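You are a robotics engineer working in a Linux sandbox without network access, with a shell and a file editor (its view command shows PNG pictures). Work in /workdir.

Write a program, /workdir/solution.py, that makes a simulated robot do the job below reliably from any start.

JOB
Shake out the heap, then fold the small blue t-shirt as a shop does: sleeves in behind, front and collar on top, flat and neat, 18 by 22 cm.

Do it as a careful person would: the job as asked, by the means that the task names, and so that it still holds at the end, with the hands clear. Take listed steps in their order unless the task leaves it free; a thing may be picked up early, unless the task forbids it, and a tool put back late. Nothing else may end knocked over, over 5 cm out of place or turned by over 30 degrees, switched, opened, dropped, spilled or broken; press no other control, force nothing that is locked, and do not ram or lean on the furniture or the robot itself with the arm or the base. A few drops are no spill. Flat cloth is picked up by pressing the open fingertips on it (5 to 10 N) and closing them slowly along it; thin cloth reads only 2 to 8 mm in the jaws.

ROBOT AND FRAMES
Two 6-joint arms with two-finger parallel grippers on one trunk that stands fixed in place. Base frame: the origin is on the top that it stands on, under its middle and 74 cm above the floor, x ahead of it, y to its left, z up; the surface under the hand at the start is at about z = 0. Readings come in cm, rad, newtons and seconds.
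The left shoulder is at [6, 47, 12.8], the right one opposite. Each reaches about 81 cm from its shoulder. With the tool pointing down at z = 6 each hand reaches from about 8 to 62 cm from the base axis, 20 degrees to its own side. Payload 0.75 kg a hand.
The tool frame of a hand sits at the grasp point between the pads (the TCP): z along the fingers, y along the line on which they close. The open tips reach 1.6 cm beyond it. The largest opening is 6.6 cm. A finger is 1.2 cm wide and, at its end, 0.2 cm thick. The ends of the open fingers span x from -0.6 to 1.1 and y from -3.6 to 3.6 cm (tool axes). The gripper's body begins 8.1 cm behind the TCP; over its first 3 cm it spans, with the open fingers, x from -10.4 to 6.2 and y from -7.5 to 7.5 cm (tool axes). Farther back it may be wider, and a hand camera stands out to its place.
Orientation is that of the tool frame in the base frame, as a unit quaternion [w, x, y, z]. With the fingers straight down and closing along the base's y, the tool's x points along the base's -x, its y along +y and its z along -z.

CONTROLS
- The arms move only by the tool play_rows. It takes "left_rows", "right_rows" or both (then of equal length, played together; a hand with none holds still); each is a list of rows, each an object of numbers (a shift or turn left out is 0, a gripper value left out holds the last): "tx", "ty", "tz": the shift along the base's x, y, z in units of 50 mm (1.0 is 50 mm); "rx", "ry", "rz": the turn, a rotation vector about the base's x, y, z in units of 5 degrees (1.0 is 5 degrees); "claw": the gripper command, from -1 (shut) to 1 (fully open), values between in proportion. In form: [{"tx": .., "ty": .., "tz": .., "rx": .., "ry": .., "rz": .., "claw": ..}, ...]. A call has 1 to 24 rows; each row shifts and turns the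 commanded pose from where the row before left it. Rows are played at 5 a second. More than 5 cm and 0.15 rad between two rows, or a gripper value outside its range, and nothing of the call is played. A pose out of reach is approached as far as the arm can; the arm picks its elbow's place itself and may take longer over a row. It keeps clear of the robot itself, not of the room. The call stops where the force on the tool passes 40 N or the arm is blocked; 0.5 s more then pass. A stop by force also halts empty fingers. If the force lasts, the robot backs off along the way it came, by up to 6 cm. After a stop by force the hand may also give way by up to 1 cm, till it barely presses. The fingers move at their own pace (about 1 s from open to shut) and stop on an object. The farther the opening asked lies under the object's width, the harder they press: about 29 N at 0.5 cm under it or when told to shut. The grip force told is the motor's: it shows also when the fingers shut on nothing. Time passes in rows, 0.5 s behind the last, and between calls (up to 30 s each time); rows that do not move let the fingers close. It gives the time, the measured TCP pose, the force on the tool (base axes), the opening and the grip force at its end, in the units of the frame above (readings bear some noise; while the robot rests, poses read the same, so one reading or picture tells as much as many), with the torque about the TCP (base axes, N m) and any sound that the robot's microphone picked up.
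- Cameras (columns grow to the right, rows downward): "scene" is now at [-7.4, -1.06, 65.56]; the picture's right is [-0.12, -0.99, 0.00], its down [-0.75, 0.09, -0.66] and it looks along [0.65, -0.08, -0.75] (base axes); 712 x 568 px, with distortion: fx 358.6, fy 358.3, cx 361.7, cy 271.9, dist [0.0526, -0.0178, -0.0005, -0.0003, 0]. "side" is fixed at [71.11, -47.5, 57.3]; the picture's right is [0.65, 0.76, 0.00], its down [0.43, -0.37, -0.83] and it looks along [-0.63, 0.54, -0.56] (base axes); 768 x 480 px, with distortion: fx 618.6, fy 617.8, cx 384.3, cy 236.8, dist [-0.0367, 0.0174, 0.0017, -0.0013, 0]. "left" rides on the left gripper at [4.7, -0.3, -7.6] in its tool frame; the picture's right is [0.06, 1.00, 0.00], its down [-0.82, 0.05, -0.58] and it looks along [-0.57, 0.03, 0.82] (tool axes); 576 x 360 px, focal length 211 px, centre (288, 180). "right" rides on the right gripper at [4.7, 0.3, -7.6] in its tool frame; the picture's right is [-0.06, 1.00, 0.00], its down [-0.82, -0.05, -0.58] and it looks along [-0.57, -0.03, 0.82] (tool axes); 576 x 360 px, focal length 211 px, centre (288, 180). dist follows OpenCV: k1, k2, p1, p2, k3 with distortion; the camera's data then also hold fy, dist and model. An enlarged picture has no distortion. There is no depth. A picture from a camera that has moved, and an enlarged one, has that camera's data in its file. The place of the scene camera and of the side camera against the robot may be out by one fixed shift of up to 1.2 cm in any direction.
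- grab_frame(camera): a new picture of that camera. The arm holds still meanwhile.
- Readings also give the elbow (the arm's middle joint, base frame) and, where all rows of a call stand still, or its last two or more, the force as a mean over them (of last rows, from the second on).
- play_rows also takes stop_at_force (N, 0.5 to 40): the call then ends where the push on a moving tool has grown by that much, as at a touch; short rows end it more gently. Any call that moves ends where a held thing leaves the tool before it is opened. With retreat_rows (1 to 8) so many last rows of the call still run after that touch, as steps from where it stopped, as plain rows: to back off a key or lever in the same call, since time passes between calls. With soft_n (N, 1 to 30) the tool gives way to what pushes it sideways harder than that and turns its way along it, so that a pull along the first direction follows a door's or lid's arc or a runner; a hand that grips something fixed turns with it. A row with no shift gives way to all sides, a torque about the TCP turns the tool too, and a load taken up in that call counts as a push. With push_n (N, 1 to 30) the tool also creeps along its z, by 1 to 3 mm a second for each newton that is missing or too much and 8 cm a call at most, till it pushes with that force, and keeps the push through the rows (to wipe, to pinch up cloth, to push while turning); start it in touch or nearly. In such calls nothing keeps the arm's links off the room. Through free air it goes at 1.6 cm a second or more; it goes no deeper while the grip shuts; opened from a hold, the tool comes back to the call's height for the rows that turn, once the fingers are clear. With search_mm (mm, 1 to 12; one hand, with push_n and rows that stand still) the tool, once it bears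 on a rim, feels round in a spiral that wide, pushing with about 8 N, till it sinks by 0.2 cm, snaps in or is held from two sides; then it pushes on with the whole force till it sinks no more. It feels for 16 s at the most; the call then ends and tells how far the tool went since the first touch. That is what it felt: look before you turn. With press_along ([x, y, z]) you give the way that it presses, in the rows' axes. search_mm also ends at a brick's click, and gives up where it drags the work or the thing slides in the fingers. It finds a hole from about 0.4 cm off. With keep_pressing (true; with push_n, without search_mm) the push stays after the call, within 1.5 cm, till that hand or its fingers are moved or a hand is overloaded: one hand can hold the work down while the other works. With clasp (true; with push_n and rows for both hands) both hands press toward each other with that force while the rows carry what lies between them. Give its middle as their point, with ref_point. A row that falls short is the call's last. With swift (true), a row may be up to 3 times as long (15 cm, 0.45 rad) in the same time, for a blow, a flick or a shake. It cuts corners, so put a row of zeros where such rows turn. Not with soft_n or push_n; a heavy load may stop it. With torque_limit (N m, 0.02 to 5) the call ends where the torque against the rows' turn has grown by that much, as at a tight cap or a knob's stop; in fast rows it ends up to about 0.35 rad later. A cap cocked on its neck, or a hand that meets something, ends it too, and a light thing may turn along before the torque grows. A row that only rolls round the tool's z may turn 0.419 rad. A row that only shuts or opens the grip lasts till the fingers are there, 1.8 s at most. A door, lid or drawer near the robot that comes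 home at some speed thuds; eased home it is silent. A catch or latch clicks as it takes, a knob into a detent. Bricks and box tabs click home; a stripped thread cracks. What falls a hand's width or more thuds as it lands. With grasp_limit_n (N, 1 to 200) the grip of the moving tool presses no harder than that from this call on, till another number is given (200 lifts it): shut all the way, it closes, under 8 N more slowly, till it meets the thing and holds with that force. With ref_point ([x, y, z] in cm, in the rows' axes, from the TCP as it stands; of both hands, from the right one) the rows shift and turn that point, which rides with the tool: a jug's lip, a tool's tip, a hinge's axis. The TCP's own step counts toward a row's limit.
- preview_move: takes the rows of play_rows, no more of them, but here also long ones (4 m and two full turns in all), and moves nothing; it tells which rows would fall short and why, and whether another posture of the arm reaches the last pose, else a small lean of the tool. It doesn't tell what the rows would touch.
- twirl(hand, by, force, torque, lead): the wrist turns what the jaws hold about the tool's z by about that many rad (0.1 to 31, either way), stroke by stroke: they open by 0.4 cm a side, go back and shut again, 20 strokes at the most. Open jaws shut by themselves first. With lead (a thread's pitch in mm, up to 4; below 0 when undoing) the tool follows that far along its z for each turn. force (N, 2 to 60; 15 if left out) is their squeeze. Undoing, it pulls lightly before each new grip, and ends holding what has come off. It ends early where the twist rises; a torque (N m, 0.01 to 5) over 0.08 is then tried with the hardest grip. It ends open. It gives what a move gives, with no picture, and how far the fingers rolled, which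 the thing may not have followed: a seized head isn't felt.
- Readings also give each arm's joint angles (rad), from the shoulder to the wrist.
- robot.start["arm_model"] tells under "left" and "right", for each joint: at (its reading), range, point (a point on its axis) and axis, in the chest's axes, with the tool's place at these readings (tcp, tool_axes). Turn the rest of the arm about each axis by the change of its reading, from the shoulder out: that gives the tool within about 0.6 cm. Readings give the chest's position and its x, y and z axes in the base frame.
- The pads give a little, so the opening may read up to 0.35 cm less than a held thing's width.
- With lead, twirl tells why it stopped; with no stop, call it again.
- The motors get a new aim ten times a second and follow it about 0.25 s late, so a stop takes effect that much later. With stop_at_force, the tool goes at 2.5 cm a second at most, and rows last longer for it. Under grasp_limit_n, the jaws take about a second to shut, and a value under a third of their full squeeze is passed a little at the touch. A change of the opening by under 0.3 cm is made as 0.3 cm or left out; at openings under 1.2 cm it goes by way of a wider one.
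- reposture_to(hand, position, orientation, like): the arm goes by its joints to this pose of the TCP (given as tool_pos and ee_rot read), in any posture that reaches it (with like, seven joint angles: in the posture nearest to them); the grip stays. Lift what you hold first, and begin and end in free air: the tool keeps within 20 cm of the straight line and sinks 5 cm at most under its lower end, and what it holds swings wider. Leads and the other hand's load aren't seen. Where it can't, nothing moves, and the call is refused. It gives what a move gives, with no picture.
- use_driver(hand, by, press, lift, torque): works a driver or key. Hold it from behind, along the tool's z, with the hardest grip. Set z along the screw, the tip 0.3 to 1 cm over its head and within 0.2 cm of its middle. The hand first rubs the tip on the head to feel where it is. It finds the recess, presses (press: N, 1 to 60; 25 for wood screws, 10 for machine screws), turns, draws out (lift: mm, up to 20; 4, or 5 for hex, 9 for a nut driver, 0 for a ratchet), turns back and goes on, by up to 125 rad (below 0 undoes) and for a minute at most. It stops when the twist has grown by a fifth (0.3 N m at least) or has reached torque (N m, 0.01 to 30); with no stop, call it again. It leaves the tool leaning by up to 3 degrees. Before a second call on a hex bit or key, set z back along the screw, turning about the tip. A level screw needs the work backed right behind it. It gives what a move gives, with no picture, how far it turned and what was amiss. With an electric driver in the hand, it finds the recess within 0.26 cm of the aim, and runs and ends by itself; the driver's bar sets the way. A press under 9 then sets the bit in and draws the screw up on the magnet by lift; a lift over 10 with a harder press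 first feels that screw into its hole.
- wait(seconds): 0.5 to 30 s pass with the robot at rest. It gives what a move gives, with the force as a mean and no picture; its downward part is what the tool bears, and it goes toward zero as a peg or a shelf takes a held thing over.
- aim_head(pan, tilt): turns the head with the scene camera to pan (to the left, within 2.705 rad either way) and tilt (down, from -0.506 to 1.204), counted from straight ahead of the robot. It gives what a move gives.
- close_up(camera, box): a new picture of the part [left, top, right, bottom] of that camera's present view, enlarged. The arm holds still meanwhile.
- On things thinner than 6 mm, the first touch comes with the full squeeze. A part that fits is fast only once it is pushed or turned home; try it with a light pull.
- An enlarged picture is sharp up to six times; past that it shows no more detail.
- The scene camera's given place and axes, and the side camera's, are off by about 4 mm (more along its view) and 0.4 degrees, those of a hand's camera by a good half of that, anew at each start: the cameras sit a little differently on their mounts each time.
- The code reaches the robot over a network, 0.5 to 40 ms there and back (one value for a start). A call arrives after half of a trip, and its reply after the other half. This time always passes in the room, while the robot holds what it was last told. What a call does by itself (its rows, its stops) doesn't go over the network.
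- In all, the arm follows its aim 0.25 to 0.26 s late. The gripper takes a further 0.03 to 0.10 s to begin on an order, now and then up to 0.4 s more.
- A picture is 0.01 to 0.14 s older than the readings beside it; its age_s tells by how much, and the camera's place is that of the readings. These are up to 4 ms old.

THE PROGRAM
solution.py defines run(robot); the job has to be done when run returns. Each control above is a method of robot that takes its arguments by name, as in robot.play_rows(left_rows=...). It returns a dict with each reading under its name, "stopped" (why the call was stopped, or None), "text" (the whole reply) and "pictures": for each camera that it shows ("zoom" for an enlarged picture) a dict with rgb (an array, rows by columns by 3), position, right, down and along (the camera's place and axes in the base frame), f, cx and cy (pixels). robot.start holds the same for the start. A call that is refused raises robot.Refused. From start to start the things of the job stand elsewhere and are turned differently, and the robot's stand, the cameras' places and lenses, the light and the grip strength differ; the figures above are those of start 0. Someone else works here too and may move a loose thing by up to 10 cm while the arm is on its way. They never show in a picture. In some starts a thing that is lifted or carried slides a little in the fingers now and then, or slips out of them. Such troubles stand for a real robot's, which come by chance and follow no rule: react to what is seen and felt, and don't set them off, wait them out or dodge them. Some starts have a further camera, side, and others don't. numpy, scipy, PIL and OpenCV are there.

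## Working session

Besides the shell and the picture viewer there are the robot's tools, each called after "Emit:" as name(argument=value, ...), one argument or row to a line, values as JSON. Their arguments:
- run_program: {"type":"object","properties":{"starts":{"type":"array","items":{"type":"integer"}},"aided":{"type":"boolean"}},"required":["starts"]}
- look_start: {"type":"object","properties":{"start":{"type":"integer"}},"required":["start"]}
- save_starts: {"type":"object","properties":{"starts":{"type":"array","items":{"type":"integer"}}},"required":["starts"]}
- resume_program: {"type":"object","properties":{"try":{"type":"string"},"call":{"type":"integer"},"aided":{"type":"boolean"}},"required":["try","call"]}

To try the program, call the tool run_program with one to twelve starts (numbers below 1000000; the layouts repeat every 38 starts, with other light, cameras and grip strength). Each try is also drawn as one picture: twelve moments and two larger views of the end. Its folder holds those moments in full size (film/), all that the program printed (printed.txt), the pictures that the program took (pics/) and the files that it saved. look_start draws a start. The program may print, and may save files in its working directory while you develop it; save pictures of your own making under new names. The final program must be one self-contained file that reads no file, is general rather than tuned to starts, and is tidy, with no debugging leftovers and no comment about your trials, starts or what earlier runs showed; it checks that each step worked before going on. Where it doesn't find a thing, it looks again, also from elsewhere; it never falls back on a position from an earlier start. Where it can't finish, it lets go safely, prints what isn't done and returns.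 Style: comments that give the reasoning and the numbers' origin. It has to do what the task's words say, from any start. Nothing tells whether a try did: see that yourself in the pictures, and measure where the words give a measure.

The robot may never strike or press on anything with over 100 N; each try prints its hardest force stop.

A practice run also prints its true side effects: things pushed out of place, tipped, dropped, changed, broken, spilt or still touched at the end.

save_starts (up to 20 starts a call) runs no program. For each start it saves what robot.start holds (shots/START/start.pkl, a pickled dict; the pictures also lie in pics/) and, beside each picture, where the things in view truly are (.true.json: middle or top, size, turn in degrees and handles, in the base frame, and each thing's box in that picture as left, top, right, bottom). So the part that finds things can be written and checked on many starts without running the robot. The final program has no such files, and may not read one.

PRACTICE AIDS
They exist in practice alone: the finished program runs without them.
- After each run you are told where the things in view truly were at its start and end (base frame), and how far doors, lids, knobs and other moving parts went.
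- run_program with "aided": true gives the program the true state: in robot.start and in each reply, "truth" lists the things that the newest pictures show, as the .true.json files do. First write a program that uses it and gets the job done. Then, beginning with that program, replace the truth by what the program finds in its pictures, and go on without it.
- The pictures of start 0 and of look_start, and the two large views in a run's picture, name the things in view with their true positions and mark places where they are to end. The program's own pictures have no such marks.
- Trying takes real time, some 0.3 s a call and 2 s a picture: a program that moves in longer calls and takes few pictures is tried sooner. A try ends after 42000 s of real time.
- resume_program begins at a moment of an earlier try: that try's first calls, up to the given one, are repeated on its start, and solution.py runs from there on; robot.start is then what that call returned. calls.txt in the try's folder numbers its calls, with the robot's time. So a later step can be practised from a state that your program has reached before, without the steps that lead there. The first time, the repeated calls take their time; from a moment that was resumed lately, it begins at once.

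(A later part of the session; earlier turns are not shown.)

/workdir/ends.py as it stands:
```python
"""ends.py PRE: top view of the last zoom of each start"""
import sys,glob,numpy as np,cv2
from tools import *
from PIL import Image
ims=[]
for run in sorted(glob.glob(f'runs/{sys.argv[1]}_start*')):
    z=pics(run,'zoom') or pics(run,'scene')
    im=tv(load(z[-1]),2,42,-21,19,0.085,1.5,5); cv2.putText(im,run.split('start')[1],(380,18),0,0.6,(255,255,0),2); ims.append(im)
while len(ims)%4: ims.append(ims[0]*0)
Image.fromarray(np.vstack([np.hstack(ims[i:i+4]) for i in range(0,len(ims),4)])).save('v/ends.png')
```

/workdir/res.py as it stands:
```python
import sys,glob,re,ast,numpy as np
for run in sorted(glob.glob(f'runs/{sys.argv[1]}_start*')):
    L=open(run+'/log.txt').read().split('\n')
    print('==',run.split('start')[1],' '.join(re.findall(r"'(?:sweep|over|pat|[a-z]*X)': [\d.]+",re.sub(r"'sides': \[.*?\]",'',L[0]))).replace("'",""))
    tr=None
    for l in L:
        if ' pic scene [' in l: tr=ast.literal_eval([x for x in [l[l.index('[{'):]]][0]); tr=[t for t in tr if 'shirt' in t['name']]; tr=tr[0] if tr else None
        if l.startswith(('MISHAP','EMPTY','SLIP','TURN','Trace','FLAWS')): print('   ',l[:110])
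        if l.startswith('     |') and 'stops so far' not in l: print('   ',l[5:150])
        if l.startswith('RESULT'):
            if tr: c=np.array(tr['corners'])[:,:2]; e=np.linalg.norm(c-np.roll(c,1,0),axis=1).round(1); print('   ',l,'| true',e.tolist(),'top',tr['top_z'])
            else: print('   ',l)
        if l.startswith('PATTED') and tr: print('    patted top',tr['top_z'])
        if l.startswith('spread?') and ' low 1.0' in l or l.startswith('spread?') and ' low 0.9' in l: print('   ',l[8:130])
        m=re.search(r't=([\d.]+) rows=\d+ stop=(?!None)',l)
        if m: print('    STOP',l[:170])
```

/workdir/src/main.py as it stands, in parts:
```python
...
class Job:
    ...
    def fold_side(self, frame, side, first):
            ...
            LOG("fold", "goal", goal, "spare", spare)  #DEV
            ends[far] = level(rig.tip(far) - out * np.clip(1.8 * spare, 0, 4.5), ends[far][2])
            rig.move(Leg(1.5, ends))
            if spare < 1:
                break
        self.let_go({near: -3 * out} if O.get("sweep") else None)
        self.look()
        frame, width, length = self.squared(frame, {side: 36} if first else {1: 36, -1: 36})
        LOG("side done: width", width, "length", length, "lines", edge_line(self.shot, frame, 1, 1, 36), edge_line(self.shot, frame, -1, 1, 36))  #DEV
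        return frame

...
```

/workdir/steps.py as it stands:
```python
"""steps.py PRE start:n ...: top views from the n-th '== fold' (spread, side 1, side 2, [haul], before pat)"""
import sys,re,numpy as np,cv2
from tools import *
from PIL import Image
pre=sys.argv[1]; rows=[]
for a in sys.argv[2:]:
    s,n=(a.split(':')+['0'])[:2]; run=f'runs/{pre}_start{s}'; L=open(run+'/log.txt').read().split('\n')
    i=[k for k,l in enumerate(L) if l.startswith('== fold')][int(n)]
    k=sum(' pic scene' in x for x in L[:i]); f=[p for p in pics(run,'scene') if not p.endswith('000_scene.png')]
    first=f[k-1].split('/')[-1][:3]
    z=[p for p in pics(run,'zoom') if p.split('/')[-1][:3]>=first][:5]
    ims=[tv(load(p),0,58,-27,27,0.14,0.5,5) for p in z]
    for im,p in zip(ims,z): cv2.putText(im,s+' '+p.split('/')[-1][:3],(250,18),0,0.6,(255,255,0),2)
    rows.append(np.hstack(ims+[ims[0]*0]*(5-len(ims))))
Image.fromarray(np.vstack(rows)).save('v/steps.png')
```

```bash
cd /workdir; sed -i "s/        if l.startswith('PATTED').*//; s/'TURN','Trace'/'TURN','ALOFT','Trace'/" res.py; python3 res.py 016 | cut -c1-150; python3 ends.py 016
```

```text
== 300 sweep: 0 over: 0.5
    [4.17, 1.69, 0.0] -1.01 width 31.19 length 26.09 low 1.0 high 0.32 sleeves [24.02, 25.41]
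    TURN
    [5.78, 1.44, 0.0] -3.74 width 31.55 length 41.03 low 1.0 high 1.0 sleeves [18.61, 19.18]
    RESULT 20.01 21.45 fill 0.91 fish 34.48 post 11.57 | true [16.8, 20.3, 18.5, 19.7] top 3.5
    FLAWS ['it measures 20.0 by 21.4 cm', 'its outline is not square']
== 303 sweep: 0 over: 0.5
    [6.77, 1.06, 0.0] -0.11 width 31.43 length 34.59 low 1.0 high 1.0 sleeves [23.6, 23.4]
    RESULT 20.05 21.91 fill 0.92 fish 33.48 post 9.65 | true [19.7, 20.4, 19.2, 17.7] top 3.7
    FLAWS ['it measures 20.1 by 21.9 cm']
    TURN
== 306 sweep: 1 over: 0.5
    EMPTY ['right']
    EMPTY ['right']
    EMPTY ['right']
    MISHAP the shirt is not in sight
    ALOFT
    [5.79, -5.67, 0.0] -0.12 width 32.29 length 36.97 low 1.0 high 1.0 sleeves [20.34, 23.46]
    RESULT 20.0 23.21 fill 0.96 fish 36.2 post 7.4 | true [20.7, 17.7, 19.9, 19.6] top 3.7
    FLAWS ['it measures 20.0 by 23.2 cm']
== 308 sweep: 1 over: 0.5
    [5.32, 1.38, 0.0] -2.13 width 31.99 length 44.92 low 1.0 high 1.0 sleeves [25.09, 20.47]
    RESULT 19.92 22.73 fill 0.92 fish 37.84 post 7.47 | true [22.7, 18.2, 18.7, 17.8] top 3.2
    FLAWS ['it measures 19.9 by 22.7 cm']
    TURN
    [4.98, 1.0, 0.0] -4.27 width 31.82 length 44.58 low 1.0 high 1.0 sleeves [20.27, 20.18]
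    | left hand out of reach, approached as far as the arm can: row 8 (row 8: the arm would meet the robot's body; short by 0.6 cm and 0.0 rad)
    | left hand out of reach, approached as far as the arm can: row 2 (row 2: the arm would meet the robot's body; short by 0.8 cm and 0.0 rad)
    RESULT 17.39 22.8 fill 0.95 fish 34.88 post 6.0 | true [22.9, 15.9, 20.3, 16.4] top 3.9
    FLAWS []
== 312 sweep: 0 over: 0.5
    [12.8, -2.78, 0.0] 8.63 width 31.25 length 42.46 low 1.0 high 1.0 sleeves [24.24, 25.03]
    RESULT 18.74 21.92 fill 0.96 fish 37.2 post 8.48 | true [17.8, 20.8, 18.3, 20.3] top 3.6
    FLAWS []
== 314 sweep: 0 over: 0.5
    [11.9, 2.06, 0.0] -12.37 width 31.12 length 42.93 low 1.0 high 1.0 sleeves [25.07, 22.67]
    EMPTY ['left']
    RESULT 18.87 22.27 fill 0.97 fish 35.64 post 9.37 | true [21.5, 15.9, 20.6, 19.3] top 3.2
    FLAWS []
== 316 sweep: 0 over: 0.5
    TURN
    [9.98, -5.56, 0.0] 2.17 width 31.07 length 43.63 low 1.0 high 1.0 sleeves [21.2, 21.2]
    RESULT 16.98 23.03 fill 0.97 fish 29.44 post 7.2 | true [21.7, 16.6, 20.5, 16.3] top 3.9
    FLAWS []
== 321 sweep: 0 over: 0.5
    TURN
    [5.32, 2.51, 0.0] -4.08 width 31.83 length 43.3 low 1.0 high 1.0 sleeves [19.66, 19.29]
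    RESULT 18.96 22.24 fill 0.93 fish 32.8 post 8.21 | true [22.6, 14.5, 20.3, 17.3] top 3.6
    FLAWS []
== 322 sweep: 0 over: 0.5
    [9.8, 1.82, 0.0] -4.85 width 31.62 length 44.48 low 1.0 high 1.0 sleeves [24.08, 23.32]
    RESULT 17.37 23.07 fill 0.98 fish 32.88 post 9.63 | true [20.1, 16.5, 20.7, 17.6] top 3.2
    FLAWS []
== 326 sweep: 1 over: 0.5
    [5.79, -0.08, 0.0] -1.18 width 32.17 length 31.16 low 1.0 high 1.0 sleeves [19.48, 18.71]
    RESULT 26.08 20.67 fill 0.89 fish 13.32 post 9.51 | true [21.2, 20.3, 18.2, 23.4] top 6.1
    FLAWS ['it measures 26.1 by 20.7 cm', 'its outline is not square', 'its front is not on top']
    ALOFT
== 333 sweep: 0 over: 0.5
    [4.72, 0.58, 0.0] -4.91 width 30.41 length 45.02 low 1.0 high 1.0 sleeves [24.79, 20.08]
    RESULT 20.9 21.39 fill 0.91 fish 32.72 post 8.92 | true [18.7, 21.3, 19.2, 18.2] top 3.4
    FLAWS ['it measures 20.9 by 21.4 cm', 'its outline is not square']
    ALOFT
== 335 sweep: 1 over: 0.5
    [11.29, 4.33, 0.0] 1.67 width 32.04 length 43.65 low 1.0 high 1.0 sleeves [25.13, 23.74]
    RESULT 18.59 22.54 fill 0.95 fish 34.2 post 10.39 | true [17.6, 23.2, 16.8, 20.3] top 3.2
    FLAWS []
```

View /workdir/v/ends.png

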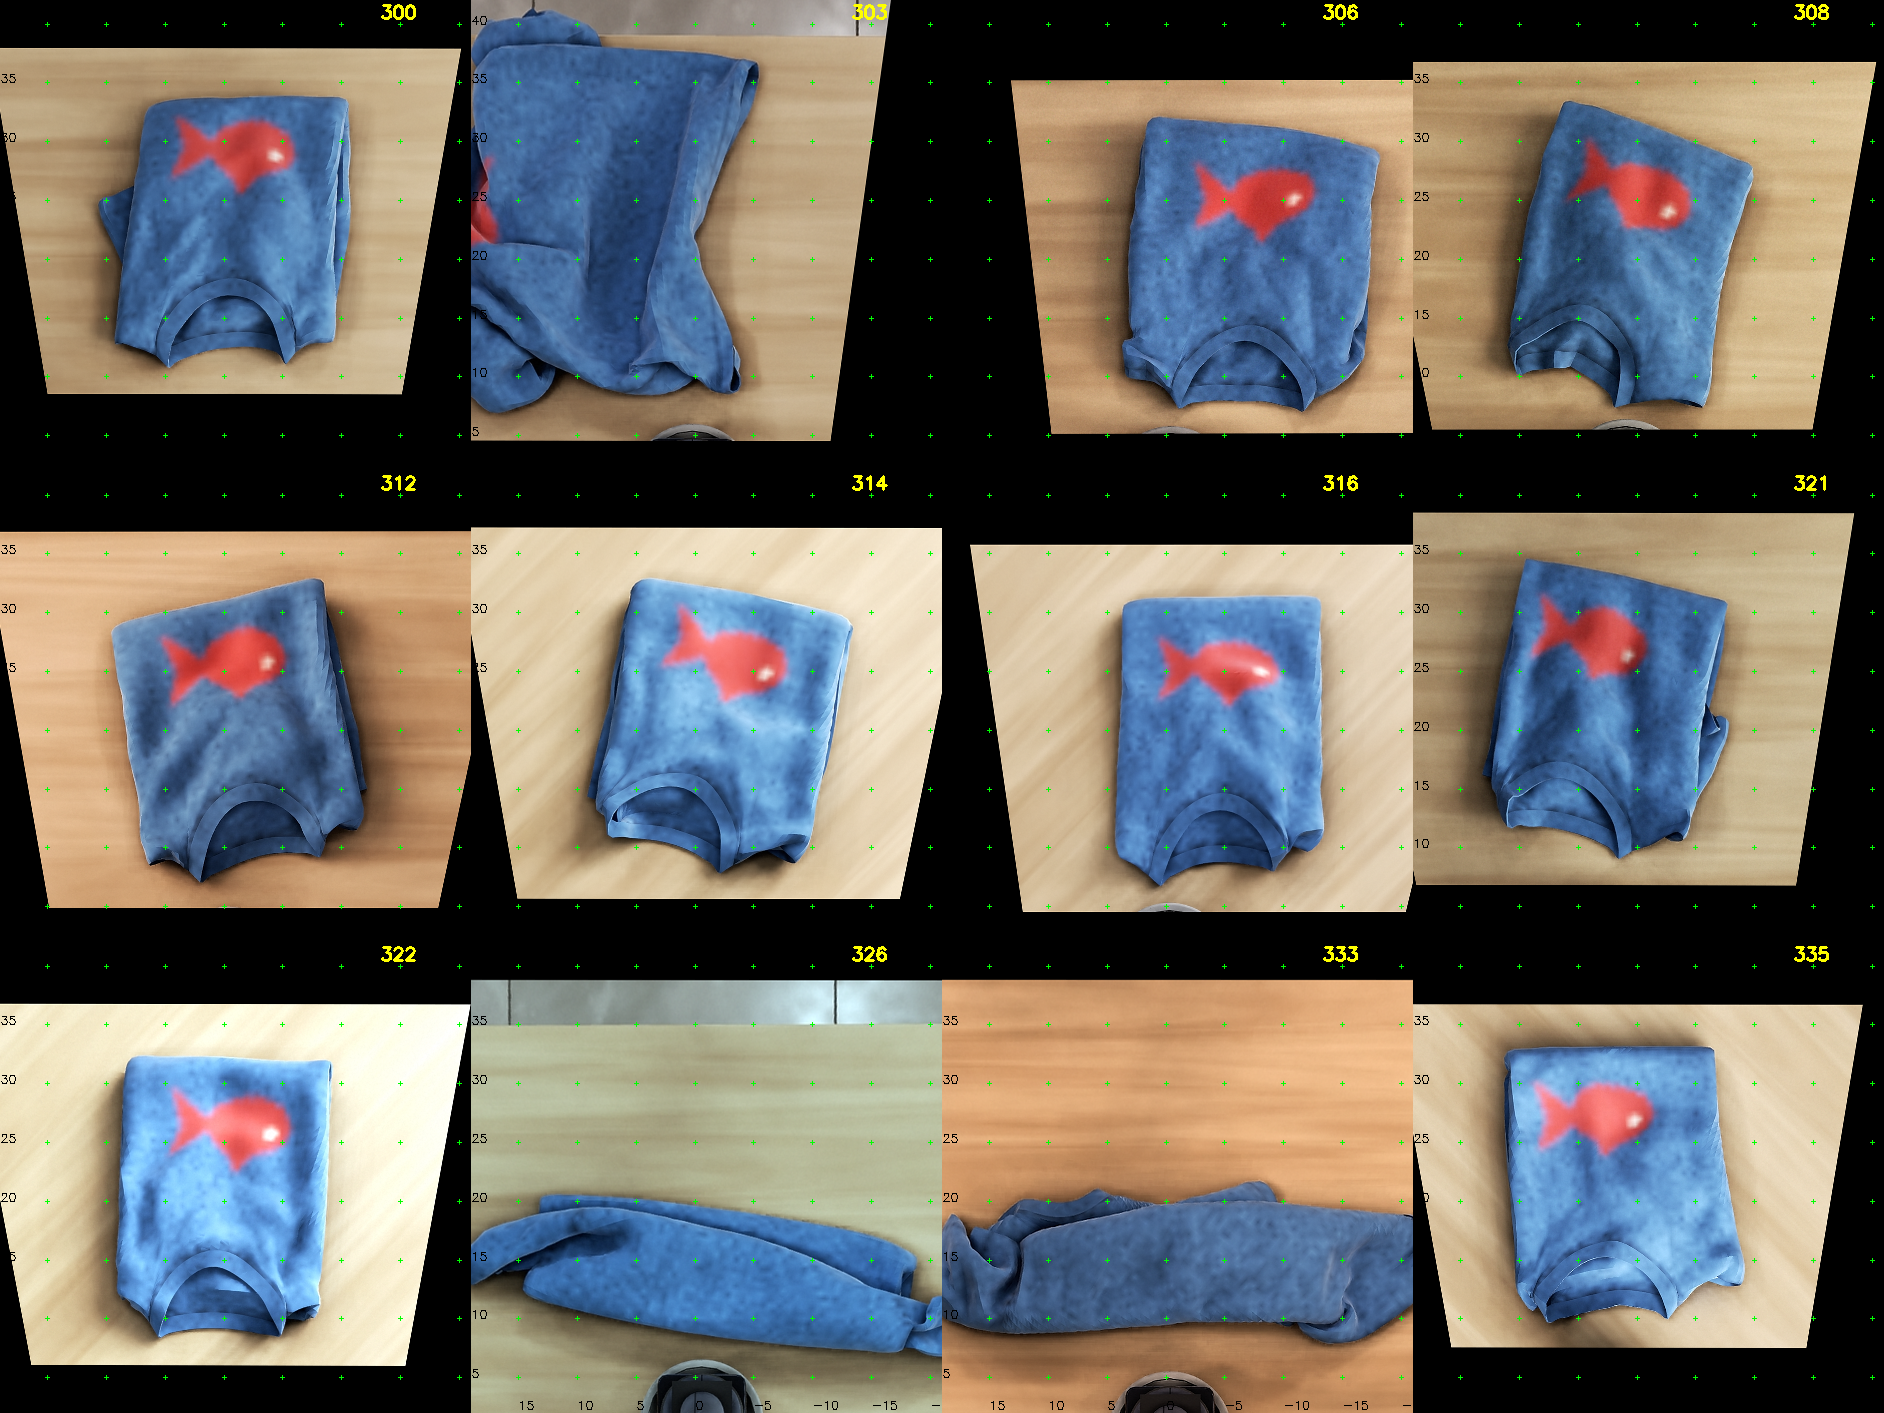

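```bash
cd /workdir; python3 steps.py 016 300 321 308:0 308:1 333; cp v/steps.png v/steps1.png; python3 steps.py 016 303 306 326 316; for s in 300 321 308 333 303 306 326 316 322; do echo $s $(grep '^fold\|^side done\|^across' runs/016_start$s/log.txt | sed 's/fold goal.*spare/sp/; s/ lines.*//; s/side done: width/| W/; s/length/L/; s/hem.*//' | cut -c1-60); done
```

```text
300 sp 0.16 | W 23.22 L 42.13 sp 0.08 | W 15.65 L 41.54 across: L 35.63 line 30.24 travel 39.02 pull 16.3
321 sp -0.2 | W 23.62 L 43.16 sp 0.36 | W 17.09 L 43.3 across: L 43.3 line 38.34 travel 39.87 pull 9.0
308 sp -0.2 | W 23.46 L 44.0 sp 0.69 | W 16.66 L 43.65 across: L 43.65 line 38.1 travel 38.7 pull 9.0 sp -0.2 | W 25.04 L 43.43 sp 0.15 | W 15.35 L 43.67 across: L 43.67 line 38.71 travel 39.88 pull 9.0
333 sp -0.2 | W 23.54 L 44.19 sp 0.94 | W 17.71 L 44.14 across: L 44.14 line 38.69 travel 38.89 pull 9.0
303 sp 1.15 sp 0.33 | W 23.64 L 36.03 sp 1.1 sp 0.0 | W 16.21 L 38.58 across: L 31.12 line 24.83 travel 37.2 pull 20.88
306 sp 1.88 sp 0.11 | W 23.93 L 39.18 sp 1.07 sp -0.12 | W 15.8 L 37.59 across: L 30.34 line 24.5 travel 38.13 pull 21.29
326 sp 3.95 sp -0.2 | W 21.1 L 31.25 sp 0.43 | W 18.3 L 30.6 across: L 25.57 line 15.97 travel 30.61 pull 23.33
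316 sp -0.19 | W 24.42 L 43.64 sp 1.55 sp 0.15 | W 15.54 L 43.4 across: L 43.4 line 38.24 travel 39.48 pull 5.91
322 sp 0.96 | W 23.98 L 44.35 sp -0.18 | W 17.03 L 44.25 across: L 44.25 line 39.11 travel 39.52 pull 5.53
```

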